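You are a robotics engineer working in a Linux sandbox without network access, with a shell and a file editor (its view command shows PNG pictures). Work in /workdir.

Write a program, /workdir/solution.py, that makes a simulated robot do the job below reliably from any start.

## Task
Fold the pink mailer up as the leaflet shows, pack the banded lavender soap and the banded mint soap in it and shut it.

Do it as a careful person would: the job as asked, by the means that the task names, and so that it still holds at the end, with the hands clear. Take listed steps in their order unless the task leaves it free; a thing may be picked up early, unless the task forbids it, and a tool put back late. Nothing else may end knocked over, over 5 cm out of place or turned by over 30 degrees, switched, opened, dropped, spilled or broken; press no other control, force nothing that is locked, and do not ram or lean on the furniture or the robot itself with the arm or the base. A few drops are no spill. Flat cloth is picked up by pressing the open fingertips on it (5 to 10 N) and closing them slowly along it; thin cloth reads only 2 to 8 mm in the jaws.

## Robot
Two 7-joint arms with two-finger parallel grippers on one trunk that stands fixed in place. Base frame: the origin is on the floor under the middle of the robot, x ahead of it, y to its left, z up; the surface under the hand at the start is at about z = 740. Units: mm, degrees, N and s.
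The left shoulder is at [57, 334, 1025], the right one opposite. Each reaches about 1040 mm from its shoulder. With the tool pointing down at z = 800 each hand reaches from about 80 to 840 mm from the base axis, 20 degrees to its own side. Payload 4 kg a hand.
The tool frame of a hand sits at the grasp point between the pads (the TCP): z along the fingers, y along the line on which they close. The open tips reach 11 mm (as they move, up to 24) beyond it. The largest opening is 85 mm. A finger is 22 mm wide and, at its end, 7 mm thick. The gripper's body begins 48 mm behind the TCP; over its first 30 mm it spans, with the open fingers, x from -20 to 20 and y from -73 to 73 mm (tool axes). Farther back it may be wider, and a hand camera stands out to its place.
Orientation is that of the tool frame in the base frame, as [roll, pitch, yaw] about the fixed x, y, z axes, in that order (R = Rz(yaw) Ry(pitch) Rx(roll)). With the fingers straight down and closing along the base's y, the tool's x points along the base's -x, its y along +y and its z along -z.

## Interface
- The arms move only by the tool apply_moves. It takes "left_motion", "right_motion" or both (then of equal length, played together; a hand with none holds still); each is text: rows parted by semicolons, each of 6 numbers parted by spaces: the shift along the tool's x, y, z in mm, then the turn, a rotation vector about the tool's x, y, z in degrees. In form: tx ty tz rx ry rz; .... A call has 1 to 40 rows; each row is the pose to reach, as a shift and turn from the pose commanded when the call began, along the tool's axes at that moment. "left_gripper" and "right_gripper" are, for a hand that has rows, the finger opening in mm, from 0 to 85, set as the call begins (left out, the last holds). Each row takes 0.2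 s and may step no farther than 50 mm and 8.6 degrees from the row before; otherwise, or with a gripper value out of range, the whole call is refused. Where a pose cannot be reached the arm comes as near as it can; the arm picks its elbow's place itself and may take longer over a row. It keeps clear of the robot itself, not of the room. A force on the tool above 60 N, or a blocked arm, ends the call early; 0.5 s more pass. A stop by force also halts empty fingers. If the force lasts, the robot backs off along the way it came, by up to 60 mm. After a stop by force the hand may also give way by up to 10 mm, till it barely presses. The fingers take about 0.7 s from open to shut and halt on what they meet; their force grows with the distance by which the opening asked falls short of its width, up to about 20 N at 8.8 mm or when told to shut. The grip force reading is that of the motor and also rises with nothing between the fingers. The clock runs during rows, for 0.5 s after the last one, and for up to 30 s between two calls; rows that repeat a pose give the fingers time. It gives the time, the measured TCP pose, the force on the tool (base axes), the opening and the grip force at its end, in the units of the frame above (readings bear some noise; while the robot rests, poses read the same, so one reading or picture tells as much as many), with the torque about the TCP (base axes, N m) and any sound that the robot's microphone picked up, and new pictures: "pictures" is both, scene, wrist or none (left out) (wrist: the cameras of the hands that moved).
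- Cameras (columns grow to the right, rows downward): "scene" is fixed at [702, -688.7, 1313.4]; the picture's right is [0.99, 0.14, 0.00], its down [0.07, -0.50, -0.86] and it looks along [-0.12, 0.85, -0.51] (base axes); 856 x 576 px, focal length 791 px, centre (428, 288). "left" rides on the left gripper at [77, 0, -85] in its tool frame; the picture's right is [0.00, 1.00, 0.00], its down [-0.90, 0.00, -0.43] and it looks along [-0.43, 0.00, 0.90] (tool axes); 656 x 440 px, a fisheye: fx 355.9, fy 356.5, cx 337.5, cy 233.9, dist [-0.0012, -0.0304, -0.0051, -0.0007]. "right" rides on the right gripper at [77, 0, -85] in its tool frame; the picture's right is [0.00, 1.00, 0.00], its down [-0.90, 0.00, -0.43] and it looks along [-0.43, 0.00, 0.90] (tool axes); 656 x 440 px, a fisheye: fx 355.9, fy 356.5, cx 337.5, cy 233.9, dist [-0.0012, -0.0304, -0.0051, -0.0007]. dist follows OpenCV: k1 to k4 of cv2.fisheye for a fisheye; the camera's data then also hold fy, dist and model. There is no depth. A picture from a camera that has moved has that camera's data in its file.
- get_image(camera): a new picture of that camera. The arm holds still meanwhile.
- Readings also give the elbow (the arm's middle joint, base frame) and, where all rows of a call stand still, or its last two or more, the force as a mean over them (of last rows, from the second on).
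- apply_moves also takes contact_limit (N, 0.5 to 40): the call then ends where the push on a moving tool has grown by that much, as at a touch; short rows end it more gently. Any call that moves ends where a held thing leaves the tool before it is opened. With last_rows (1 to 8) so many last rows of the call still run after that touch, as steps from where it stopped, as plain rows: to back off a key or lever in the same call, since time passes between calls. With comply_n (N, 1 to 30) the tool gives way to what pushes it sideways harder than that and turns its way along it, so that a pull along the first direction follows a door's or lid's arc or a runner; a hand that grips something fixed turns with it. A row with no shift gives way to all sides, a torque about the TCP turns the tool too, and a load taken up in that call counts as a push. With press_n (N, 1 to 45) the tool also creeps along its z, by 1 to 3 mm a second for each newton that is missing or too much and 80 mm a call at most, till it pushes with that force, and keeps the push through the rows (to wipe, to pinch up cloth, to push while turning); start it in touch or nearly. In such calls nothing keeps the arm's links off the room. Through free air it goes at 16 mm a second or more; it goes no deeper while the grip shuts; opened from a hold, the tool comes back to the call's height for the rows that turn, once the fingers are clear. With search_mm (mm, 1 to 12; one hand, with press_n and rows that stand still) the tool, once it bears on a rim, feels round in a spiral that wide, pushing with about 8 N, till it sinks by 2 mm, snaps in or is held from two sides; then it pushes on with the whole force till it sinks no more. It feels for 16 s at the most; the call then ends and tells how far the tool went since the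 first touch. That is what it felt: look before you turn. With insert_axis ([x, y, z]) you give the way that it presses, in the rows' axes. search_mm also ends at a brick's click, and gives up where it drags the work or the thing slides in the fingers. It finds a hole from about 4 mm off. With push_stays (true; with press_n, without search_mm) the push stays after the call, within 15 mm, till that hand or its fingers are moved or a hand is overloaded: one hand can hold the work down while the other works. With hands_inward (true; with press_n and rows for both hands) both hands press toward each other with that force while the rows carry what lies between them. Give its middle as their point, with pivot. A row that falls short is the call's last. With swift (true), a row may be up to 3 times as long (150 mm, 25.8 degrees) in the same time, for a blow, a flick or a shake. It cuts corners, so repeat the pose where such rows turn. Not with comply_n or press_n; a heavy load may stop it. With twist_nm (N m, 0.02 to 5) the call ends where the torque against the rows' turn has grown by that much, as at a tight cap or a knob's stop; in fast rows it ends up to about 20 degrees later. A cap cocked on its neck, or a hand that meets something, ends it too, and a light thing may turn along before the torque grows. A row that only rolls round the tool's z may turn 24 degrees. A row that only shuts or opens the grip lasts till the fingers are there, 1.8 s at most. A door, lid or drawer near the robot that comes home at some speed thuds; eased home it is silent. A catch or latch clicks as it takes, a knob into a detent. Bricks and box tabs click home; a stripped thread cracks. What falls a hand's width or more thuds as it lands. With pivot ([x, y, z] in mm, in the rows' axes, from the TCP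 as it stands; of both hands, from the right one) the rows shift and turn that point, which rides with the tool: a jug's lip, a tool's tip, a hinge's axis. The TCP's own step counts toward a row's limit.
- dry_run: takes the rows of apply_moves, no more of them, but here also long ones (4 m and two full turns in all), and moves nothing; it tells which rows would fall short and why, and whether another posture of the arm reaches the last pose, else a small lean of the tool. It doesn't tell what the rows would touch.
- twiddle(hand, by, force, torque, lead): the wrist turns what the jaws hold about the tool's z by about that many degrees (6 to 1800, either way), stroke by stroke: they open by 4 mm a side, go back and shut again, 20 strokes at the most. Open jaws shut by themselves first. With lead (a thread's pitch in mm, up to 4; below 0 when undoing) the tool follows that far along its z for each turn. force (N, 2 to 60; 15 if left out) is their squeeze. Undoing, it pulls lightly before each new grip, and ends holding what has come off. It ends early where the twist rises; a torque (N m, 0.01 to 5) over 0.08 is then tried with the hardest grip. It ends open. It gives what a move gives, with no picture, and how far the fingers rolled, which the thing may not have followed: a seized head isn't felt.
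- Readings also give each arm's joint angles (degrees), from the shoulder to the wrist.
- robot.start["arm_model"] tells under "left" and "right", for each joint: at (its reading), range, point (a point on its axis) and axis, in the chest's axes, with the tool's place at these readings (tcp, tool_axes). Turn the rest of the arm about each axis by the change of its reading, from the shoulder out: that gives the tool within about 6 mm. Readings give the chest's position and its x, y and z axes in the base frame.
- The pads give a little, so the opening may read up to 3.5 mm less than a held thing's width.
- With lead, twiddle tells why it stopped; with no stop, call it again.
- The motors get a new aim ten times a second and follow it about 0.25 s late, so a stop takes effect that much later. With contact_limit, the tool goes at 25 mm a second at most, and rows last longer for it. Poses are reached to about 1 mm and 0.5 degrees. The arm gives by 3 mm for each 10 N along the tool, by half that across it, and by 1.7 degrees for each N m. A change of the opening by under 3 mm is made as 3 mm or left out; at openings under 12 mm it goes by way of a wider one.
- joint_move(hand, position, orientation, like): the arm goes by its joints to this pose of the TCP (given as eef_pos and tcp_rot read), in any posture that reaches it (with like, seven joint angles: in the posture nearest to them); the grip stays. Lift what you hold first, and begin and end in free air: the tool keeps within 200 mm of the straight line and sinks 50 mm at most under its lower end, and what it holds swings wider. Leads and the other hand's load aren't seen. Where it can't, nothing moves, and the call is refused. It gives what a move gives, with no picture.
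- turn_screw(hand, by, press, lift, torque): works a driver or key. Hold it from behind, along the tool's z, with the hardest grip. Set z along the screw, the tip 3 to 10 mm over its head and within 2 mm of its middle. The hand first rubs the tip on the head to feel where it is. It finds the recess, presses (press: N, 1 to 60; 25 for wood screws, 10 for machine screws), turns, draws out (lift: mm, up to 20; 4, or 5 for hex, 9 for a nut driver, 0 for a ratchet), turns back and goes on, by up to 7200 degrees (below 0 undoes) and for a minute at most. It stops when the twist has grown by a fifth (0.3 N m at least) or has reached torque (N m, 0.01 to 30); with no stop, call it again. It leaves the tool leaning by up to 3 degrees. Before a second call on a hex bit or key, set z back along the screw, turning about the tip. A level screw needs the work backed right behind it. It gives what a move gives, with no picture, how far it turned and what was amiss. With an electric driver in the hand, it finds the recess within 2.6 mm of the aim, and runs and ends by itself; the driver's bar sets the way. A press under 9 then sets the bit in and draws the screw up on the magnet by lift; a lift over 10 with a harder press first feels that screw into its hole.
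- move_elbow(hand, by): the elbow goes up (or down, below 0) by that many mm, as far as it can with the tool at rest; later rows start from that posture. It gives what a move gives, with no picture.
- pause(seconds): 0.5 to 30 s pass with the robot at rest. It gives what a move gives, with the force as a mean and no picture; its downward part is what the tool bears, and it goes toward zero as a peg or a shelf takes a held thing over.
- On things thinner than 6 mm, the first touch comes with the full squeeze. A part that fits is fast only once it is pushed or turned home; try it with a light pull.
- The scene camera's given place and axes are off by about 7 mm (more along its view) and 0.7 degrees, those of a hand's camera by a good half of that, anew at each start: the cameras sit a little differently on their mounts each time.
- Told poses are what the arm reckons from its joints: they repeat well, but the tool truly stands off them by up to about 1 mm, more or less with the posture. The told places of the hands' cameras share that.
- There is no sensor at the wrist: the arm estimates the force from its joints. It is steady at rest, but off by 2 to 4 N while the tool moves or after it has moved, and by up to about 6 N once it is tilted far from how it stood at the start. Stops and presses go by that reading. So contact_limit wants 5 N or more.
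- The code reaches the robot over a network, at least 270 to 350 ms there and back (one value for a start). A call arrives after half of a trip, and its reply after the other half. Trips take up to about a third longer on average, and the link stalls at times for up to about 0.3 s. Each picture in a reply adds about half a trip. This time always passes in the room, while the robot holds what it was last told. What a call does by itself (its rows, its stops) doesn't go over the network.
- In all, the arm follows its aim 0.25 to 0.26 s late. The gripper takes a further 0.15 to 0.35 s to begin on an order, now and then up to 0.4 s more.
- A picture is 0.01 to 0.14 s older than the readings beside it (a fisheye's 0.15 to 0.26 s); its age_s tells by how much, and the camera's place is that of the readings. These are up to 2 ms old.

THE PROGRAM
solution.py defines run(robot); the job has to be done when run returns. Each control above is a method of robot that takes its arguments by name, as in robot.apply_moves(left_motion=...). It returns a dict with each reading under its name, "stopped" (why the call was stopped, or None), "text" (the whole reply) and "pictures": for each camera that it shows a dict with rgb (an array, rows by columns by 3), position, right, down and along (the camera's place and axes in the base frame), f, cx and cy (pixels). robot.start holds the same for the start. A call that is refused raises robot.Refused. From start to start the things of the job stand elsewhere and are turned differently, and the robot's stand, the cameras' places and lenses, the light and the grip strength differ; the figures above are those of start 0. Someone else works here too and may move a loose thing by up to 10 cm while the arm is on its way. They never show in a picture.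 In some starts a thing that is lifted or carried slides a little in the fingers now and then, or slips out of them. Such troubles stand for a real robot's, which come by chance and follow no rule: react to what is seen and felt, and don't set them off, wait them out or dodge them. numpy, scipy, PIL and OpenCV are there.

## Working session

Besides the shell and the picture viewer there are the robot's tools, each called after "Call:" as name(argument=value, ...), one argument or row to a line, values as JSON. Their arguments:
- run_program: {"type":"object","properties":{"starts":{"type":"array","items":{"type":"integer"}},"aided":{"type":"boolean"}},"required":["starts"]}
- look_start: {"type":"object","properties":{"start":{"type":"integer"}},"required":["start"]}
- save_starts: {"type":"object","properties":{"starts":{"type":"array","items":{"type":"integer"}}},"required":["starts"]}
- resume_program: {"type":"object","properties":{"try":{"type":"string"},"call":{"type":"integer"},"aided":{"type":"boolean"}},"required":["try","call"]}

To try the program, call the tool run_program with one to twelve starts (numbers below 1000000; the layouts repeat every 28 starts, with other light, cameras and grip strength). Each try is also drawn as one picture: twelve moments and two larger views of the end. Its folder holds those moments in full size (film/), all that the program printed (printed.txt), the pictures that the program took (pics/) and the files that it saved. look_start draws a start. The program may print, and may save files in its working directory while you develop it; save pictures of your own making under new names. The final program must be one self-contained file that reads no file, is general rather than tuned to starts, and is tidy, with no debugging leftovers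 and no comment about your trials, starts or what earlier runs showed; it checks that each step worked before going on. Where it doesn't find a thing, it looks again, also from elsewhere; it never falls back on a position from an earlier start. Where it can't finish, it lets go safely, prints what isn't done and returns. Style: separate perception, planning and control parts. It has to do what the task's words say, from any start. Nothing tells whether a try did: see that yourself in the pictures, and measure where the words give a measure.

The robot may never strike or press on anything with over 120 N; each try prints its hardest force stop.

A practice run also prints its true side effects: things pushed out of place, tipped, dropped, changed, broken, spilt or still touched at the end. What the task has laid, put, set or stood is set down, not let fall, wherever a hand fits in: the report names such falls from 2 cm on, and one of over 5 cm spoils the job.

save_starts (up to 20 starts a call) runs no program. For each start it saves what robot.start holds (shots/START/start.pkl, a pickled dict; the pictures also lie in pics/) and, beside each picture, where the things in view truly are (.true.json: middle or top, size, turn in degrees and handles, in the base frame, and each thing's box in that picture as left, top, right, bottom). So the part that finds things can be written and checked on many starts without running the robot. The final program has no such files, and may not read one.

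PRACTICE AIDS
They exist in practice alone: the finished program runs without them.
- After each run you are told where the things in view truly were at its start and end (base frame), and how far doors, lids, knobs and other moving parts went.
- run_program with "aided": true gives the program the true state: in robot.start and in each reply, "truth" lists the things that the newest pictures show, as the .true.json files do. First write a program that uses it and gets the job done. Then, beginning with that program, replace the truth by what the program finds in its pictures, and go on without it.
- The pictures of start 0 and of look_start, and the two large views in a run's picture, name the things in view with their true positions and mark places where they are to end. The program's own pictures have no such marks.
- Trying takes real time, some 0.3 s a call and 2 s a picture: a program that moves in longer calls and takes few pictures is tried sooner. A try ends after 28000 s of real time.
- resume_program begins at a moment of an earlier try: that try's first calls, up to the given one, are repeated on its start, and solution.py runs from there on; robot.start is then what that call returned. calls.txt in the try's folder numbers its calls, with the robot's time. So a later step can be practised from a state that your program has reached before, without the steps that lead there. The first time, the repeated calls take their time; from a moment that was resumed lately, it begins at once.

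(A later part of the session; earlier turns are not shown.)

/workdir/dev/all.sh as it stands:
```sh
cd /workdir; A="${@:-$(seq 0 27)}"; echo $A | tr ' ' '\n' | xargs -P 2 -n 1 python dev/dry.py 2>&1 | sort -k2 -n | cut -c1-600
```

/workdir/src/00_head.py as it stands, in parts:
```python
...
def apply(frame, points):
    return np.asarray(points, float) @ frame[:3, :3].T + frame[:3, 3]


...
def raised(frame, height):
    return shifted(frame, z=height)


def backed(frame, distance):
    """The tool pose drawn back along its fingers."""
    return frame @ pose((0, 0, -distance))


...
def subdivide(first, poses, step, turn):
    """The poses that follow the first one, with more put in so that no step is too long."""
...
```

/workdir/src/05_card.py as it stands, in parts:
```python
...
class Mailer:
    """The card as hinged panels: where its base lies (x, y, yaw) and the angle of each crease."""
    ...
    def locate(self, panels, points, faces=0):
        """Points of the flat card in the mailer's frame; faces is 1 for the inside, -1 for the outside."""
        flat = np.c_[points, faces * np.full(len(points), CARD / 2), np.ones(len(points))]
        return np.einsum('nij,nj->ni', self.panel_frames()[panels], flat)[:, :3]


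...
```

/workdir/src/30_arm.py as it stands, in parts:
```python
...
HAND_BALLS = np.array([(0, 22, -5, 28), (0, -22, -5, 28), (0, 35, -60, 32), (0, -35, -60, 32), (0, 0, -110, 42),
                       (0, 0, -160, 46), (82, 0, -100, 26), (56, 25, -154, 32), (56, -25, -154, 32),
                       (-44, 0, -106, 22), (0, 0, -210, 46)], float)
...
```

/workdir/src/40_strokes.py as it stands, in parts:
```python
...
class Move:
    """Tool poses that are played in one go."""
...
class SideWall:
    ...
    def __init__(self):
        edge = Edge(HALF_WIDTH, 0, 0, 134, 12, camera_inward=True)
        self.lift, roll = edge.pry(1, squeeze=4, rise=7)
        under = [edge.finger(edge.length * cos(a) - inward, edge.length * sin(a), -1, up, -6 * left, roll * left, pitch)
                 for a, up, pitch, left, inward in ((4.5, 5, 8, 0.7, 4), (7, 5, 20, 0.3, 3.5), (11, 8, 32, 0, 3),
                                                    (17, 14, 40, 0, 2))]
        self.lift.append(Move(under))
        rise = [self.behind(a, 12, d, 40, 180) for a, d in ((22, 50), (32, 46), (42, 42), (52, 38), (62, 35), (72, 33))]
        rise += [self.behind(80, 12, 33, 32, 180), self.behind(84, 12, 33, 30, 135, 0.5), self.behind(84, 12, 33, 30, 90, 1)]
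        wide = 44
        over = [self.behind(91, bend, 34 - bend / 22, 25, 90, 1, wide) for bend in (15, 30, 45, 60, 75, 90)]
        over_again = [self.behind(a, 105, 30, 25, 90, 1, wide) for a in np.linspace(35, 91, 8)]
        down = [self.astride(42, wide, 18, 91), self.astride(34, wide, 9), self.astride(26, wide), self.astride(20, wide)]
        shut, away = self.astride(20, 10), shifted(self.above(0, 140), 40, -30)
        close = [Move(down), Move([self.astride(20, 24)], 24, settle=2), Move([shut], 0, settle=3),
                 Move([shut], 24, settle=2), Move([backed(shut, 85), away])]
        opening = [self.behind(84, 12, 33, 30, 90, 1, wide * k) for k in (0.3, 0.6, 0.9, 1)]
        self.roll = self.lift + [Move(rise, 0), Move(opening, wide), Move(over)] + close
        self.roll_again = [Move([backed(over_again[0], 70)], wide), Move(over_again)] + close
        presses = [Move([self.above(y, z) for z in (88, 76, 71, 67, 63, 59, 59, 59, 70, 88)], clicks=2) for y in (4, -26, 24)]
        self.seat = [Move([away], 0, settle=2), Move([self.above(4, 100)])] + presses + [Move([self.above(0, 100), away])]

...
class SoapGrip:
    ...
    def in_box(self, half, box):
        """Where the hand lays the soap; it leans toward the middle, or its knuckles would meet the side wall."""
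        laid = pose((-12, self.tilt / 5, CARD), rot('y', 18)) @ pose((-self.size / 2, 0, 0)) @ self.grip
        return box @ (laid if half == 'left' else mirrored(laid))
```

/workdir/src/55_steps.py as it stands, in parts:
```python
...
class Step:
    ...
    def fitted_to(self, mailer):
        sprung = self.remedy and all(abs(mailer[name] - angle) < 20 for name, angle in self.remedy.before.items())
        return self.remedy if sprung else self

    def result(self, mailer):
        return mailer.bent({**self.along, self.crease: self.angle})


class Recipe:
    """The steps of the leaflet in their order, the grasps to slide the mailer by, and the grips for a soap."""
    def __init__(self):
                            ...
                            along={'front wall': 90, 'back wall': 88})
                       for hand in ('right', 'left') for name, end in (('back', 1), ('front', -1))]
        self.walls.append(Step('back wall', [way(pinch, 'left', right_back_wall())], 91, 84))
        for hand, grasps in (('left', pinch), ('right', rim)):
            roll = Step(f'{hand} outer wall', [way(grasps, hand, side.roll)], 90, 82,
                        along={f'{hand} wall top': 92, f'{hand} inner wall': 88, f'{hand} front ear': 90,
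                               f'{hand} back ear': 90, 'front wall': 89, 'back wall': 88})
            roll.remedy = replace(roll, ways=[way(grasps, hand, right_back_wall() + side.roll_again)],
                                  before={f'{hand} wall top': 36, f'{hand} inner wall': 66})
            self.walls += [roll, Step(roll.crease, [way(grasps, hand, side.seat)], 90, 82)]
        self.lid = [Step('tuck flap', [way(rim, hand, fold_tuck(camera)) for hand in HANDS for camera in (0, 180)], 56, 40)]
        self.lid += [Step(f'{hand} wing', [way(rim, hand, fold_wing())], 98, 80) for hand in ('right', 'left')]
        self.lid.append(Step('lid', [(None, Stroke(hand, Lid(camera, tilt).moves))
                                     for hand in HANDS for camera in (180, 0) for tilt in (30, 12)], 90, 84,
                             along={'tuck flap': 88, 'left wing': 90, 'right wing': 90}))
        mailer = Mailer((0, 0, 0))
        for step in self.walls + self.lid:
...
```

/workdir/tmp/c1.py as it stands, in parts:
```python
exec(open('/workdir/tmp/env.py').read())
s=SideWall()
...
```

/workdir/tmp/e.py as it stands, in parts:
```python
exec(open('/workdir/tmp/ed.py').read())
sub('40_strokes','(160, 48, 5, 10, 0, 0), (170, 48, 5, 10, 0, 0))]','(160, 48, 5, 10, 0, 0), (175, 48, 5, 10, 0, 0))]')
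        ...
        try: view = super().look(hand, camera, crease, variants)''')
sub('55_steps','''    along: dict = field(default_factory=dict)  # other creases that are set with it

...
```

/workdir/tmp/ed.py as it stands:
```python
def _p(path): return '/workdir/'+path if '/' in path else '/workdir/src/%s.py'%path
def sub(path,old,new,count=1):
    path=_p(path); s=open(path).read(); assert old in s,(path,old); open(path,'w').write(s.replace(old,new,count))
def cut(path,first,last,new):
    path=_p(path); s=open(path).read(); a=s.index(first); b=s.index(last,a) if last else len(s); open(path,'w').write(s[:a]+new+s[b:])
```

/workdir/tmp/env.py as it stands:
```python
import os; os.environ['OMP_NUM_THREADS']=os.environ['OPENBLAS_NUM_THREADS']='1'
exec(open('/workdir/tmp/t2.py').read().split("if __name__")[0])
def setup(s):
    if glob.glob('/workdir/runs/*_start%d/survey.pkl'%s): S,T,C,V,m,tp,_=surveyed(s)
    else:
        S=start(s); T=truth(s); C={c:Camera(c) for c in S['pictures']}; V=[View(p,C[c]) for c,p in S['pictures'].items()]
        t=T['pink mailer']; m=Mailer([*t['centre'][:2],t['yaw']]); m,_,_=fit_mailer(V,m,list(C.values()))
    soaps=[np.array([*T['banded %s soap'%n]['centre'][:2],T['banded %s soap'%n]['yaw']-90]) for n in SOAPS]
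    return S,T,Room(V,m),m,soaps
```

Call:
resume_program(
  try="069_start327",
  call=225,
  aided=true,
)

```text
start 327: the program ran to its end; ended at 759 s after 50 calls; force stops 0; side effects: mailer front is still touched; picture: runs/070_start327/film.png
truly, at the start (base frame, mm): pink mailer middle [455.0, -587.0, 741.0], turned -44.0 degrees; banded lavender soap middle [605.0, -272.0, 749.0], turned 54.0 degrees; pink mailer inside top [457.0, -584.0, 743.0], turned -44.0 degrees; banded mint soap middle [695.0, -720.0, 749.0], turned 105.0 degrees; pink mailer back wall middle [515.0, -524.0, 741.0], turned to -0.0 degrees (shut 90.0, open 0.0); pink mailer front wall middle [395.0, -648.0, 741.0], turned to 0.0 degrees (shut 90.0, open 0.0); pink mailer right outer wall middle [542.0, -671.0, 741.0], turned to -0.0 degrees (shut 90.0, open 0.0); pink mailer right back ear middle [592.0, -601.0, 741.0], turned to 0.0 degrees (shut 90.0, open 0.0); pink mailer left outer wall middle [368.0, -502.0, 741.0], turned to -0.0 degrees (shut 90.0, open 0.0); pink mailer left back ear middle [436.0, -450.0, 741.0], turned to 0.0 degrees (shut 90.0, open 0.0); pink mailer right front ear middle [474.0, -723.0, 741.0], turned to -0.0 degrees (shut 90.0, open 0.0); pink mailer right wall top middle [567.0, -696.0, 741.0], turned to 0.0 degrees (shut 90.0, open 0.0); pink mailer lid middle [574.0, -463.0, 741.0], turned to -0.0 degrees (shut 90.0, open 0.0); pink mailer left front ear middle [317.0, -572.0, 741.0], turned to -0.0 degrees (shut 90.0, open 0.0); pink mailer left wall top middle [342.0, -477.0, 741.0], turned to 0.0 degrees (shut 90.0, open 0.0); pink mailer right lid wing middle [647.0, -534.0, 741.0], turned to 0.0 degrees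 (shut 90.0, open 0.0)
truly, at the end (base frame, mm): pink mailer middle [385.0, -356.0, 742.0], turned -89.0 degrees; banded lavender soap middle [723.0, -259.0, 749.0], turned 5.0 degrees; pink mailer inside top [389.0, -356.0, 743.0], turned -89.0 degrees; banded mint soap middle [695.0, -720.0, 749.0], turned 105.0 degrees; pink mailer front wall middle [331.0, -358.0, 774.0], turned to 89.9 degrees (shut 90.0, open 0.0); pink mailer right front ear middle [357.0, -447.0, 773.0], turned to 78.9 degrees (shut 90.0, open 0.0); pink mailer right back ear middle [417.0, -443.0, 772.0], turned to 83.5 degrees (shut 90.0, open 0.0); pink mailer right outer wall middle [388.0, -477.0, 742.0], turned to 0.5 degrees (shut 90.0, open 0.0); pink mailer back wall middle [439.0, -355.0, 774.0], turned to 90.4 degrees (shut 90.0, open 0.0); pink mailer left inner wall middle [383.0, -275.0, 776.0], turned to 99.8 degrees (shut 90.0, open 0.0); pink mailer left outer wall middle [383.0, -268.0, 775.0], turned to 89.7 degrees (shut 90.0, open 0.0); pink mailer left wall top middle [383.0, -272.0, 808.0], turned to 79.4 degrees (shut 90.0, open 0.0); pink mailer right wall top middle [389.0, -513.0, 742.0], turned to -0.0 degrees (shut 90.0, open 0.0); pink mailer lid middle [438.0, -356.0, 859.0], turned to 0.4 degrees (shut 90.0, open 0.0); pink mailer right lid wing middle [441.0, -457.0, 859.0], turned to 0.1 degrees (shut 90.0, open 0.0); pink mailer right inner wall middle [390.0, -549.0, 742.0], turned to 0.5 degrees (shut 90.0, open 0.0)
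truly, parts that move: pink mailer back wall turns from 90 (shut) to 0 (open) degrees: -0 at the start, -0 to 90.8 on the way, 90.4 at the end; pink mailer front wall turns from 90 (shut) to 0 (open) degrees: 0 at the start, 0 to 92.2 on the way, 89.9 at the end; pink mailer right outer wall turns from 90 (shut) to 0 (open) degrees: -0 at the start, -0 to 1.8 on the way, 0.5 at the end; pink mailer right back ear turns from 90 (shut) to 0 (open) degrees: 0 at the start, 0 to 83.6 on the way, 83.5 at the end; pink mailer left outer wall turns from 90 (shut) to 0 (open) degrees: -0 at the start, -0 to 90.4 on the way, 89.7 at the end; pink mailer left back ear turns from 90 (shut) to 0 (open) degrees: 0 at the start, 0 to 90 on the way, 88.7 at the end; pink mailer right front ear turns from 90 (shut) to 0 (open) degrees: -0 at the start, -0 to 79 on the way, 78.9 at the end; pink mailer right wall top turns from 90 (shut) to 0 (open) degrees: 0 at the start, 0 to 0 on the way, -0 at the end
L228l e(2.3 1.1 0.4)
sprung FW90 BW88 LOW50 LWT56 LIW32 LFE86 LBE89 STOP[234] stopped in row 10 (left hand): the held thing left the tool; the comma STOP[239] stopped in row 3 (left hand): the held thing left the tool; the comman STOP[241] stopped in row 3 (left hand): the held thing left the tool; the comman L246l LOW=50 e(6.9 3.1 -0.0) LWT27/56 LIW62/32
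[ 0.  89.9 87.3 -0.3 -0.3 50.1 26.8 62.3 90.  90.   0.4  0.6  0.2  0.2 81.1 82.8  0.1]
m3 FW90 BW91 LOW50 LWT56 LIW32 LFE86 LBE89 w44.4 give [-0.   1.3  0.4] F[ 2.  0. -1.]
m4 FW90 BW91 LOW89 LWT72 LIW38 LFE89 LBE89 w44.8 give [-0.3  0.6  0.1] F[ 1.  1. -2.]
m5 FW90 BW91 LOW90 LWT92 LIW50 LFE90 LBE89 w45.6 give [-1.8  1.9  3.8] F[-5. -1.  4.]
m6 FW90 BW91 LOW90 LWT96 LIW64 LFE90 LBE89 w26.8 give [-2.2  0.9  0.2] F[-3. -1. -2.]
m7 FW90 BW91 LOW90 LWT70 LIW110 LFE90 LBE89 w9.2 give [-3.1  1.1  2.5] F[-4. -1.  3.]
m8 FW90 BW91 LOW90 LWT78 LIW101 LFE90 LBE89 w24.0 give [-0.3 -0.2 -0.8] F[ 2. -1. -4.]
m9 FW90 BW90 LOW90 LWT79 LIW100 LFE90 LBE89 w24.0 give [ 0.2 -0.2 -0.2] F[-0.  1. -3.]
end FW90 BW90 LOW90 LWT79 LIW100 LFE90 LBE89 L275l LOW=91 e(3.4 2.6 0.3) LWT92/79 LIW88/100
FW90 BW90 L0 TF0 LOW90 LWT79 LIW100 LFE90 LBE89 LW1 ROW0 RWT-0 RIW1 RFE79 RBE84 RW0
calls 275 sim 758 real 385 {'apply_moves': [28, 71], 'joint_move': [2, 19], 'pause': [7, 14]}
```

```bash
cd /workdir && cat > tmp/e1.py <<'EOF'
exec(open('/workdir/tmp/ed.py').read())
sub('55_steps','''        sprung = self.remedy and all(abs(mailer[name] - angle) < 20 for name, angle in self.remedy.before.items())
        return self.remedy if sprung else self''','''        return self.remedy if self.remedy and all(mailer[name] > 15 for name in self.remedy.before) else self''')
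sub('55_steps',"wall top': 36, f'{hand} inner wall': 66","wall top': 52, f'{hand} inner wall': 44")
EOF
python tmp/e1.py; cat > tmp/c2.py <<'EOF'
exec(open('/workdir/tmp/env.py').read())
K=Recipe(); m=Mailer((0,0,0)); pts=[];pan=[]
for i,(*_,o) in enumerate(Mailer.PATTERN.values()):
    o=np.array(o,np.float32)
    for x in np.arange(o[:,0].min(),o[:,0].max()+.1,3):
        for y in np.arange(o[:,1].min(),o[:,1].max()+.1,3):
            if cv2.pointPolygonTest(o,(float(x),float(y)),False)>=0: pts.append((x,y)); pan.append(i)
pts=np.array(pts); pan=np.array(pan); BN='p p kn kn body wrist CAM plug plug back wrist2'.split()
def chk(tag,moves,ms,skip=()):
    res={}
    for mm in ms:
        P=mm.locate(pan,pts)
        for k,mv in enumerate(moves):
            for p in (subdivide(moves[k-1].poses[-1],mv.poses,8,5) if k else mv.poses):
                B=apply(p,HAND_BALLS[4:,:3]); d=np.linalg.norm(P[None]-B[:,None],axis=-1)-HAND_BALLS[4:,3:]
                for b in range(len(B)):
                    j=d[b].argmin(); key=(BN[b+4],Mailer.NAMES[pan[j]])
                    if d[b,j]<3 and d[b,j]<res.get(key,(9,))[0]: res[key]=(round(d[b,j]),k)
    if res: print(tag,res)
for i,s in enumerate(K.walls+K.lid):
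    m2=s.result(m)
    for g,st in s.ways[-2:] if len(s.ways)<8 else s.ways[-4:]:
        if st.hand=='left' and len(s.ways)>1: continue
        chk('%d %s S%s'%(i,s.crease,st.hand),st.moves,[m,m2])
        if g: chk('%d %s G%s'%(i,s.crease,g.hand),g.moves+g.release,[m,m2])
    m=m2
    if i==12:
        for gr in K.packing_grips:
            p=gr.in_box('left',np.eye(4)); chk('soap%d'%gr.tilt,[Move([raised(p,85)]),Move([p]),Move([backed(p,100)])],[m])
EOF
python tmp/c2.py
```

```text
2 back wall Sright {('CAM', 'tuck flap'): (-14, 1), ('body', 'tuck flap'): (-14, 2)}
3 back wall Sright {('body', 'tuck flap'): (-41, 1), ('body', 'lid'): (-30, 1), ('CAM', 'tuck flap'): (-23, 1), ('plug', 'tuck flap'): (-25, 1), ('back', 'right wing'): (-20, 1), ('wrist', 'tuck flap'): (-45, 2), ('wrist2', 'tuck flap'): (-27, 1), ('back', 'lid'): (-10, 2), ('CAM', 'lid'): (-11, 2)}
10 left outer wall Sleft {('CAM', 'tuck flap'): (-14, 4)}
12 right outer wall Sright {('CAM', 'tuck flap'): (-12, 4)}
16 lid Sright {('body', 'tuck flap'): (-2, 6)}
16 lid Sright {('body', 'tuck flap'): (-2, 6)}
```

```bash
cd /workdir && sed -i 's/for y in (4, -26, 24)\]/for y in (4, -26, 12)]/' src/40_strokes.py && bash dev/all.sh 24 15 9 26 19 3 | cut -c1-400 && ./mk
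```

```text
== 3 [563.  -6. -39.] sim 1102 cpu 46 jm [28, 192]: pickl l t0 rtl-2(r9 sw20) l [573 -11 -38]>[480  90 -100] l [483  90 -104]>[480 90 -90] l [479 89 -93]>[580 -90 -70] !176l:mg=2 !178l:mg=3 l [580 -90 -70]>[520 -0 -80] rtl1(sw20) pickm l t29 l [520 -0 -80]>[540 -30 -80] ok
== 9 [ 356. -109.  -92.] sim 1254 cpu 45 jm [45, 324]: Pl [356 -108 -92]>[380 -90 -40] Pl [360 -115 -66]>[380 -90 -40] Pl [368 -106 -53]>[380 -90 -40] l [373 -96 -53]>[350 -73 -71] l [351 -72 -72]>[400 -0 -70] pickl l t0 r [398 -4 -66]>[500 180 -100] rtr3(r10 x2) pickm r t8 ok
== 15 [567.   9. -48.] sim 1121 cpu 48 jm [40, 281]: r [568  6 -43]>[500  0 -120] l [501  3 -123]>[520  0 -100] l [520  0 -99]>[640 -60 -60] rtl-0(r12 sw25 x2) rtl3(r12 sw23) l [640 -60 -60]>[520 30 -80] pickm l t35 s78 rtl2(r11 sw25) pickm l t8 sc12 l [520 30 -80]>[540 -30 -80] !414l:room=-1 ok
== 19 [ 456. -588.  -44.] sim 1082 cpu 47 jm [32, 256]: pickl r t0 Pr [455 -587 -44]>[413 -404 -77] r [411 -461 -64]>[380 -360 -90] r [383 -364 -81]>[520 -300 -90] pickl r t8 pickm r t29 ok
== 24 [674.  13. 103.] sim 1131 cpu 48 jm [44, 304]: Pr [674 11 103]>[625 -64 48] Pl [625 -21 75]>[579 -86 25] Pl [600 -85 50]>[552 -104  -6] l [565 -121  18]>[530 -115 -23] r [530 -115 -23]>[500 -60 -90] l [501 -63 -87]>[540 -60 -100] pickm r t50 sc2 pickm r t8 ok
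== 26 [ 404. -387.  -91.] sim 1074 cpu 36 jm [29, 230]: pickl r t0 Pr [405 -385 -91]>[400 -270 -60] l [411 -303 -73]>[380 -360 -90] l [384 -360 -87]>[560 -270 -90] pickl r t8 pickm r t29 rtr3(sw21) ok
```

Call:
run_program(
  starts=[332,323],
  aided=true,
)

```text
start 332: the program ran to its end; ended at 1171 s after 429 calls; force stops 2, the hardest at 60 N; side effects: none; picture: runs/071_start332/film.png
truly, at the start (base frame, mm): pink mailer middle [674.0, 11.0, 741.0], turned 103.0 degrees; banded lavender soap middle [565.0, 241.0, 749.0], turned 38.0 degrees; pink mailer inside top [670.0, 10.0, 743.0], turned 103.0 degrees; banded mint soap middle [897.0, 29.0, 749.0], turned 16.0 degrees; pink mailer left lid wing middle [531.0, -126.0, 741.0], turned to 0.0 degrees (shut 90.0, open 0.0); pink mailer left back ear middle [617.0, -114.0, 741.0], turned to 0.0 degrees (shut 90.0, open 0.0); pink mailer right inner wall middle [630.0, 198.0, 741.0], turned to 0.0 degrees (shut 90.0, open 0.0); pink mailer right back ear middle [566.0, 98.0, 741.0], turned to 0.0 degrees (shut 90.0, open 0.0); pink mailer tuck flap middle [428.0, -47.0, 741.0], turned to -0.0 degrees (shut 90.0, open 0.0); pink mailer lid middle [507.0, -28.0, 741.0], turned to -0.0 degrees (shut 90.0, open 0.0); pink mailer right lid wing middle [484.0, 70.0, 741.0], turned to 0.0 degrees (shut 90.0, open 0.0); pink mailer right wall top middle [638.0, 164.0, 741.0], turned to 0.0 degrees (shut 90.0, open 0.0); pink mailer right outer wall middle [646.0, 129.0, 741.0], turned to -0.0 degrees (shut 90.0, open 0.0); pink mailer back wall middle [590.0, -9.0, 741.0], turned to -0.0 degrees (shut 90.0, open 0.0); pink mailer left wall top middle [710.0, -141.0, 741.0],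 turned to 0.0 degrees (shut 90.0, open 0.0); pink mailer left inner wall middle [719.0, -176.0, 741.0], turned to 0.0 degrees (shut 90.0, open 0.0)
truly, at the end (base frame, mm): pink mailer middle [519.0, 2.0, 741.0], turned -89.0 degrees; banded lavender soap middle [561.0, 257.0, 749.0], turned 20.0 degrees; pink mailer inside top [523.0, 2.0, 743.0], turned -89.0 degrees; banded mint soap middle [897.0, 29.0, 749.0], turned 16.0 degrees
truly, parts that move: pink mailer left lid wing turns from 90 (shut) to 0 (open) degrees: 0 at the start, 0 to 12.7 on the way, 9 at the end; pink mailer left back ear turns from 90 (shut) to 0 (open) degrees: 0 at the start, -73.9 to 149.1 on the way, 85.9 at the end; pink mailer right inner wall turns from 90 (shut) to 0 (open) degrees: 0 at the start, -0.1 to 0 on the way, -0.1 at the end; pink mailer right back ear turns from 90 (shut) to 0 (open) degrees: 0 at the start, -73.9 to 148.7 on the way, 85.7 at the end; pink mailer tuck flap turns from 90 (shut) to 0 (open) degrees: -0 at the start, -0 to 1.2 on the way, 0.7 at the end; pink mailer lid turns from 90 (shut) to 0 (open) degrees: -0 at the start, -5 to 7 on the way, 0.9 at the end; pink mailer right lid wing turns from 90 (shut) to 0 (open) degrees: 0 at the start, 0 to 0.1 on the way, 0.1 at the end; pink mailer right wall top turns from 90 (shut) to 0 (open) degrees: 0 at the start, 0 to 0.5 on the way, 0.2 at the end
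sed its limit a
Trouble in folding the back wall: stopped in row 7 (left hand): the force on the tool passed its limit at 60 N (the readings are from after the stop); the commanded pose is now the measured one
[178 470s] back wall: L183l BW=-1 e(-0.8 0.2 -0.6) G183l H[-7  6 33]>[-2  2 39]/21x2 L193r e(-0.0 0.1 -0.8) S193r L204r BW=24 e(-0.0 -0.3 -0.4)
[204 536s] back wall: G205l H[-3  1 26]>[-2  1 28]/13x1 L213r e(0.3 0.4 -0.5) S213r L222r BW=99 e(0.9 -0.2 -0.6)
[222 596s] right back ear: STOP[223] stopped in row 3 (left hand): the held thing left the tool; the comman G224l L233r e(1.1 0.4 -0.1) S233r L244r RBE=83 e(0.9 0.7 -0.9)
[244 661s] right front ear: S244r L254r RFE=82 e(1.5 -1.4 -0.7)
[254 697s] left back ear: G257r L267l e(-1.7 1.0 0.0) S267l L278l LBE=83 e(-1.8 0.8 -0.2)
[278 773s] left front ear: S278l L288l LFE=80 e(0.5 -0.8 -0.5)
[288 809s] back wall: S288l L298l BW=92 e(-1.9 0.1 -0.2)
[298 840s] left outer wall: S298l STOP[304] stopped in row 10 (left hand): the held thing left the tool; the comma L316l LOW=47 e(-2.0 -0.1 -0.6) LWT55/34 LIW47/67
Trouble in folding the left outer wall: it stands at 47 degrees
[318 889s] left outer wall: L321l LOW=47 e(-1.6 0.8 -0.6) LWT56/34 LIW47/67 LFE89/82 G321l L332r e(0.8 -1.3 -0.5) LWT52/33 LIW46/66 slidel [481.  -1. -87.]>[520.   0. -90.] L337r e(0.5 -1.4 0.1) LOW40/49 LWT51/33 LIW48/66 G341r L351l e(-1.8 -0.3 0.1) LWT52/33 LIW48/66 S351l L367l LOW=49 e(-1.5 0.5 -0.6) LWT52/33 LIW48/69 LW-0/9
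Trouble in folding the left outer wall: it stands at 49 degrees
[369 1032s] left outer wall: L372l LOW=49 e(-1.3 0.6 0.0) LWT50/33 LIW51/69 LFE90/82 LW-0/9 G372r L380l e(-2.2 0.1 -0.4) LWT51/33 LIW52/69 LW-0/9 S380l L396l LOW=50 e(-1.9 0.1 0.1) LWT51/33 LIW48/70 LW-0/9
Trouble in folding the left outer wall: it stands at 50 degrees
[398 1096s] left outer wall: L401l LOW=50 e(-2.1 -0.3 0.1) LWT51/33 LIW51/70 LFE90/82 LW-0/9 G401r L409l e(-1.6 0.4 -0.3) LWT50/33 LIW54/70 LW-0/9 S409l L425l LOW=50 e(-1.8 -0.3 -0.7) LWT52/33 LIW48/71 LW-0/9
Trouble in folding the left outer wall: it stands at 50 degrees
[425 1156s] taking the hands away:
Not done: folding the left outer wall, folding the right outer wall, packing the lavender soap, packing the mint soap, folding the tuck flap, folding the right wing, folding the left wing, folding the lid
FW81 BW88 L1 TF1 LOW51 LWT33 LIW71 LFE82 LBE86 LW9 ROW0 RWT0 RIW-0 RFE84 RBE86 RW0
calls 429 sim 1171 real 3322 {'apply_moves': [290, 844], 'joint_move': [42, 291], 'pause': [6, 42]}

start 323: the program ran to its end; ended at 433 s after 156 calls; force stops 1, the hardest at 60 N; side effects: none; picture: runs/071_start323/film.png
truly, at the start (base frame, mm): pink mailer middle [572.0, 7.0, 741.0], turned -47.0 degrees; banded lavender soap middle [512.0, 309.0, 749.0], turned 172.0 degrees; pink mailer inside top [575.0, 10.0, 743.0], turned -47.0 degrees; banded mint soap middle [837.0, 33.0, 749.0], turned -72.0 degrees; pink mailer front wall middle [508.0, -51.0, 741.0], turned to 0.0 degrees (shut 90.0, open 0.0); pink mailer left inner wall middle [442.0, 148.0, 741.0], turned to 0.0 degrees (shut 90.0, open 0.0); pink mailer left front ear middle [435.0, 29.0, 741.0], turned to -0.0 degrees (shut 90.0, open 0.0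); pink mailer left wall top middle [465.0, 122.0, 741.0], turned to 0.0 degrees (shut 90.0, open 0.0); pink mailer right front ear middle [583.0, -131.0, 741.0], turned to -0.0 degrees (shut 90.0, open 0.0); pink mailer left back ear middle [561.0, 145.0, 741.0], turned to 0.0 degrees (shut 90.0, open 0.0); pink mailer left lid wing middle [629.0, 197.0, 741.0], turned to 0.0 degrees (shut 90.0, open 0.0); pink mailer left outer wall middle [490.0, 96.0, 741.0], turned to -0.0 degrees (shut 90.0, open 0.0); pink mailer right outer wall middle [654.0, -82.0, 741.0], turned to -0.0 degrees (shut 90.0, open 0.0); pink mailer right wall top middle [678.0, -108.0, 741.0], turned to 0.0 degrees (shut 90.0, open 0.0); pink mailer back wall middle [635.0, 66.0, 741.0], turned to -0.0 degrees (shut 90.0, open 0.0); pink mailer right inner wall middle [702.0, -134.0, 741.0], turned to 0.0 degrees (shut 90.0, open 0.0)
truly, at the end (base frame, mm): pink mailer middle [582.0, -56.0, 763.0], turned -105.0 degrees; banded lavender soap middle [512.0, 309.0, 749.0], turned 172.0 degrees; pink mailer inside top [586.0, -57.0, 762.0], turned -105.0 degrees; banded mint soap middle [842.0, 34.0, 749.0], turned -76.0 degrees
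truly, parts that move: pink mailer front wall turns from 90 (shut) to 0 (open) degrees: 0 at the start, 0 to 143.4 on the way, 64.7 at the end; pink mailer left inner wall turns from 90 (shut) to 0 (open) degrees: 0 at the start, -0.1 to 0 on the way, -0.1 at the end; pink mailer left front ear turns from 90 (shut) to 0 (open) degrees: -0 at the start, -18.8 to -0 on the way, -5.8 at the end; pink mailer left wall top turns from 90 (shut) to 0 (open) degrees: 0 at the start, -0.1 to 0 on the way, -0.1 at the end; pink mailer right front ear turns from 90 (shut) to 0 (open) degrees: -0 at the start, -18.8 to -0 on the way, -5.8 at the end; pink mailer left back ear turns from 90 (shut) to 0 (open) degrees: 0 at the start, 0 to 1.4 on the way, 1.1 at the end; pink mailer left lid wing turns from 90 (shut) to 0 (open) degrees: 0 at the start, 0 to 0.1 on the way, 0.1 at the end; pink mailer left outer wall turns from 90 (shut) to 0 (open) degrees: -0 at the start, -0 to 0.4 on the way, 0.2 at the end
[0 0s] finding the things: [572.1   6.8 -47.4] e(0.2 -0.0 -0.4) l [513. 308.  84.] e[ 0.8 -0.9  2. ] m [839.  35.  18.] e[1.6 1.5 0. ]
[18 49s] front wall: G18r H[-6 -4 14]>[-3 -3 28]/22x1 L25l e(-0.1 0.8 -0.3) S25l L34l FW=39 e(0.5 0.4 0.1)
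[34 92s] front wall: G36l H[-5  2 17]>[-2  1 25]/14x2 L45r e(0.6 1.1 0.1) S45r L54r FW=80 e(0.9 0.4 0.3)
[54 145s] back wall: G55l L65r e(0.7 0.9 0.2) FW82/90 slidel [576.   9. -47.]>[ 520.  -30. -100.] L70r e(0.2 0.9 0.2) G72l H[-7  6 27]>[-3  1 41]/27x3 L81r e(0.4 1.0 0.2) S81r STOP[86] stopped in row 6 (left hand): the force on the tool passed its limit a
Trouble in folding the back wall: stopped in row 6 (left hand): the force on the tool passed its limit at 60 N (the readings are from after the stop); the commanded pose is now the measured one
[89 236s] back wall: L94l BW=0 e(0.2 0.4 0.5) G94l H[-7  7 28]>[-2  2 42]/27x3 L105r e(-0.1 0.8 0.4) S105r rtr3(j5 r10) L116r BW=25 e(0.8 0.9 -0.3)
[116 306s] back wall: G117l
Trouble in folding the back wall: the left jaws stopped at 0 mm
[123 322s] back wall: L135l BW=25 e(-11.8 -64.4 7.7) FW80/65
Trouble in folding the back wall: the mailer doesn't look as it should
[135 363s] back wall: L145l BW=25 e(-11.8 -64.4 7.7) FW80/65
Trouble in folding the back wall: the mailer doesn't look as it should
[145 394s] back wall: L155l BW=25 e(-11.8 -64.4 7.7) FW80/65
Trouble in folding the back wall: the mailer doesn't look as it should
[155 426s] taking the hands away:
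Not done: folding the back wall, folding the right back ear, folding the right front ear, folding the left back ear, folding the left front ear, folding the left outer wall, folding the right outer wall, packing the lavender soap, packing the mint soap, folding the tuck flap, folding the right wing, folding the left wing, folding the lid
FW65 BW22 L0 TF0 LOW0 LWT-0 LIW-0 LFE-6 LBE1 LW0 ROW0 RWT-0 RIW-0 RFE-6 RBE0 RW0
calls 156 sim 433 real 890 {'apply_moves': [102, 380], 'joint_move': [8, 52], 'pause': [1, 3]}
```

```bash
cd /workdir && ls && ls runs | tail -8 && wc -l src/*.py
```

```text
dev
keep
m
mk
pics
runs
shots
solution.py
src
start0
tmp
066_start299
067_start311
067_start327
068_start327
069_start327
070_start327
071_start323
071_start332
   138 src/00_head.py
    96 src/05_card.py
    34 src/10_hand.py
   368 src/20_see.py
   109 src/30_arm.py
   337 src/40_strokes.py
   174 src/50_route.py
   113 src/55_steps.py
   234 src/57_sites.py
   133 src/60_control.py
   151 src/65_pilot.py
   213 src/70_job.py
  2100 total
```

```bash
cd /workdir && cat src/00_head.py src/05_card.py src/10_hand.py
```

```text
"""Folds the pink mailer, packs the two banded soaps in it and shuts it.

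Parts: geometry (frames, the card and the hand), perception (pictures to poses and angles),
planning (hand paths, arm postures, the place to work at), control (calls to the robot), the job.
Units are mm, degrees, N and s. The mailer's frame lies on the table under the middle of its base,
with x to the right and y toward the lid.
"""
from dataclasses import dataclass, field, replace
from functools import partial

import cv2
import numpy as np
from scipy import ndimage
from scipy.optimize import least_squares
from scipy.spatial.transform import Rotation

# ======================================================================================== geometry

TABLE_Z = 740.0
HANDS = ('left', 'right')
SIDE = {'left': -1, 'right': 1}
OTHER = {'left': 'right', 'right': 'left'}
OUTWARD = {'left': 180, 'right': 0}
UPRIGHT = np.eye(3)


def sin(degrees):
    return np.sin(np.radians(degrees))


def cos(degrees):
    return np.cos(np.radians(degrees))


def wrap(degrees, period=360):
    return (degrees + period / 2) % period - period / 2


def bearing(vector):
    vector = np.asarray(vector)
    return np.degrees(np.arctan2(vector[..., 1], vector[..., 0]))


def rot(axis, degrees):
    return Rotation.from_euler(axis, degrees, degrees=True).as_matrix()


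def from_rotvec(degrees):
    return Rotation.from_rotvec(degrees, degrees=True).as_matrix()


def to_rotvec(matrix):
    return Rotation.from_matrix(matrix).as_rotvec(degrees=True)


def roll_pitch_yaw(matrix):
    yaw = bearing(matrix[:, 0])
    rest = rot('z', -yaw) @ matrix
    return [float(angle) for angle in (bearing((rest[1, 1], -rest[1, 2])), bearing((rest[0, 0], -rest[2, 0])), yaw)]


def leaning(toward, degrees):
    """Rotation that tips the vertical toward a bearing."""
    return from_rotvec(np.array([-sin(toward), cos(toward), 0]) * degrees)


def pose(position=(0, 0, 0), rotation=UPRIGHT):
    result = np.eye(4)
    result[:3, :3], result[:3, 3] = rotation, position
    return result


def on_table(x, y, yaw):
    return pose((x, y, TABLE_Z), rot('z', yaw))


def place_of(frame):
    return np.array([frame[0, 3], frame[1, 3], bearing(frame[:, 0])])


def distance_between(place, other):
    """How far a point 100 mm from the middle moves at most, from one place (x, y, yaw) to another."""
    return np.linalg.norm(place[:2] - other[:2]) + 100 * abs(sin(wrap(place[2] - other[2]) / 2)) * 2


def inverse(frame):
    return pose(-frame[:3, :3].T @ frame[:3, 3], frame[:3, :3].T)


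def apply(frame, points):
    return np.asarray(points, float) @ frame[:3, :3].T + frame[:3, 3]


def placed(places, points):
    """Points of a thing's own frame for each of many places (x, y, yaw); heights stay as they are."""
    x, y, yaw = np.asarray(places, float).T[..., None]
    moved = [x + cos(yaw) * points[:, 0] - sin(yaw) * points[:, 1], y + sin(yaw) * points[:, 0] + cos(yaw) * points[:, 1]]
    return np.stack(moved + [points[:, 2] + 0 * x], -1)


def shifted(frame, x=0.0, y=0.0, z=0.0):
    return pose((x, y, z)) @ frame


def raised(frame, height):
    return shifted(frame, z=height)


def backed(frame, distance):
    """The tool pose drawn back along its fingers."""
    return frame @ pose((0, 0, -distance))


def between(first, last, share):
    turn = to_rotvec(first[:3, :3].T @ last[:3, :3])
    return pose(first[:3, 3] * (1 - share) + last[:3, 3] * share, first[:3, :3] @ from_rotvec(turn * share))


def glide(first, last, turns):
    """Poses on the straight way between two, with the hand rolled the short way round plus some full turns."""
    *_, z, w = Rotation.from_matrix(first[:3, :3].T @ last[:3, :3]).as_quat()
    roll = wrap(2 * bearing((w, z)))
    tipped, roll = last @ pose(rotation=rot('z', -roll)), roll - 360 * turns * np.sign(roll)
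    shares = np.linspace(0, 1, 2 + int(abs(roll) / 30))[1:]
    return [between(first, tipped, share) @ pose(rotation=rot('z', roll * share)) for share in shares]


def subdivide(first, poses, step, turn):
    """The poses that follow the first one, with more put in so that no step is too long."""
    result = []
    for last in poses:
        change = inverse(first) @ last
        parts = max(1, np.linalg.norm(change[:3, 3]) / step, np.linalg.norm(to_rotvec(change[:3, :3])) / turn)
        parts = int(np.ceil(parts - 1e-6))
        result += [between(first, last, (i + 1) / parts) for i in range(parts)]
        first = last
    return result

CARD = 3.0           # thickness; the creases lie in its middle
HALF_DEPTH = 54.0    # from the middle of the base to the front and the back crease
HALF_WIDTH = 88.0    # and to the side creases
WALL = 65.0
LID = 104.5
RIM = 68.2           # top of a finished side wall
SOAP = (78.0, 50.0, 19.0)
SOAPS = ('lavender', 'mint')


def cut_pattern():
    """For each panel of the flat blank: the panel that it hangs on, a point and the axis of its crease, its outline."""
    def across(half):
        return half + [(-x, y) for x, y in half[::-1]]

    def lengthwise(half):
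        return half + [(x, -y) for x, y in half[::-1]]

    panels = {
        'base': (None, (0, 0), (1, 0), across([(88, -54), (88, 54)])),
        'front wall': ('base', (0, -54), (-1, 0), across([(4, -109), (9, -113), (10, -118.5), (85, -118.5), (85, -54)])),
        'back wall': ('base', (0, 54), (1, 0), across([(85, 54), (85, 119)])),
        'lid': ('back wall', (0, 119), (1, 0), across([(77, 119), (77, 223.5)])),
        'tuck flap': ('lid', (0, 223.5), (1, 0),
                      across([(71.5, 223.5), (71.5, 262), (68.8, 272), (61.5, 279.3), (51.5, 282)]))}
    ear = [(85, 57.8), (131, 57.8), (135, 60), (135, 100), (110, 114.5), (85, 117)]
    for hand, side in SIDE.items():
        for name, parent, x, outline in (
                ('outer wall', 'base', 88, lengthwise([(88, -54.5), (153.2, -54.5)])),
                ('wall top', f'{hand} outer wall', 153.2, lengthwise([(153.2, -53), (160.1, -53)])),
                ('inner wall', f'{hand} wall top', 160.1,
                 lengthwise([(160.1, -51), (222, -48.5), (222, -38), (225, -36), (225, -20), (222, -18)])),
                ('front ear', 'front wall', 85, [(x, -y) for x, y in ear[::-1]]),
                ('back ear', 'back wall', 85, ear),
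                ('wing', 'lid', 77, [(77, 121), (97, 127), (114, 137), (126, 151), (132, 167), (132, 198), (77, 217.5)])):
            panels[f'{hand} {name}'] = (parent, (x * side, 0), (0, -side), [(x * side, y) for x, y in outline[::side]])
    return panels


class Mailer:
    """The card as hinged panels: where its base lies (x, y, yaw) and the angle of each crease."""

    PATTERN = cut_pattern()
    NAMES = list(PATTERN)

    def __init__(self, place, angles=None):
        self.place = np.array(place, float)
        self.angles = np.zeros(len(self.NAMES)) if angles is None else np.array(angles, float)

    def __getitem__(self, name):
        return self.angles[self.NAMES.index(name)]

    def bent(self, angles):
        return Mailer(self.place, [angles.get(name, now) for name, now in zip(self.NAMES, self.angles)])

    def at(self, place):
        return Mailer(place, self.angles)

    def spread(self):
        """By how much each angle may change unseen: hardly at a flat crease, more at a bent one."""
        return np.where(abs(self.angles) > 10, 4.0, 1.0) * (np.arange(len(self.NAMES)) > 0) + 1e-3

    @property
    def frame(self):
        return on_table(*self.place)

    def panel_frames(self):
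        """For each panel, what takes the middle of the flat card to the mailer's frame."""
        frames = {None: pose((0, 0, CARD / 2))}
        for (name, (parent, (x, y), (a, b), _)), c, s in zip(self.PATTERN.items(), cos(self.angles), sin(self.angles)):
            turn = np.array([[c + a * a * (1 - c), 0, b * s], [0, c + b * b * (1 - c), -a * s], [-b * s, a * s, c]])
            frames[name] = frames[parent] @ pose((x, y, 0) - turn @ (x, y, 0), turn)
        return np.array([frames[name] for name in self.NAMES])

    def locate(self, panels, points, faces=0):
        """Points of the flat card in the mailer's frame; faces is 1 for the inside, -1 for the outside."""
        flat = np.c_[points, faces * np.full(len(points), CARD / 2), np.ones(len(points))]
        return np.einsum('nij,nj->ni', self.panel_frames()[panels], flat)[:, :3]


def trace_outlines(spacing=7):
    """Points along the outlines of all panels: the panel of each, its place on the flat card, the outward direction."""
    rows = []
    for index, (*_, outline) in enumerate(Mailer.PATTERN.values()):
        for first, last in zip(np.array(outline, float), np.roll(outline, -1, axis=0)):
            length = np.linalg.norm(last - first)
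            count = max(1, round(length / spacing))
            outward = np.array([last[1] - first[1], first[0] - last[0]]) / length
            rows += [(index, *(first + (last - first) * (i + 0.5) / count), *outward) for i in range(count)]
    rows = np.array(rows)
    return rows[:, 0].astype(int), rows[:, 1:3], rows[:, 3:]


EDGE_PANELS, EDGE_POINTS, EDGE_NORMALS = trace_outlines()



def fingertip_reach(width):
    """How far the fingertips stand beyond the TCP at an opening."""
    return np.sqrt(57.5 ** 2 - (width / 2 - 5.5) ** 2) - 33


def tool(point, camera, lean=UPRIGHT, width=0, offset=(0, 0, 0)):
    """Tool pose whose fingertips (their middle, plus an offset along the tool's axes) are at a point.

    The hand points down with its camera toward a bearing, and is then tipped by the lean.
    """
    tip = np.array(offset, float) + (0, 0, fingertip_reach(width))
    return pose(point, lean @ rot('z', camera) @ np.diag([1.0, -1, -1])) @ pose(-tip)


def finger_outline(width):
    """Points along the outer edges of both fingers, in the tool's frame."""
    back = np.arange(100.0)
    y = width / 2 + np.interp(back, [0, 37, 38, 48, 75, 88], [7.5, 7.5, 20, 31, 55 - width / 4, 64 - width / 2])
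    x = np.interp(back, [37, 38, 70, 72], [11, 14, 14, 19])
    return np.vstack([np.c_[i * x, j * y, fingertip_reach(width) - back] for i in (1, -1) for j in (1, -1)])


def touching(hand_pose, point, normal, counts=None, width=0, outline=None):
    """The pose shifted along a panel's normal till the fingers just touch it; counts picks the points that can."""
    points = apply(hand_pose, finger_outline(width) if outline is None else outline)
    if counts:
        points = points[counts(points)]
    return pose(normal * (CARD / 2 - ((points - point) @ normal).min())) @ hand_pose


def mirrored(hand_pose):
    return np.diag([-1, 1, 1, 1]) @ hand_pose @ np.diag([1, -1, 1, 1])
```

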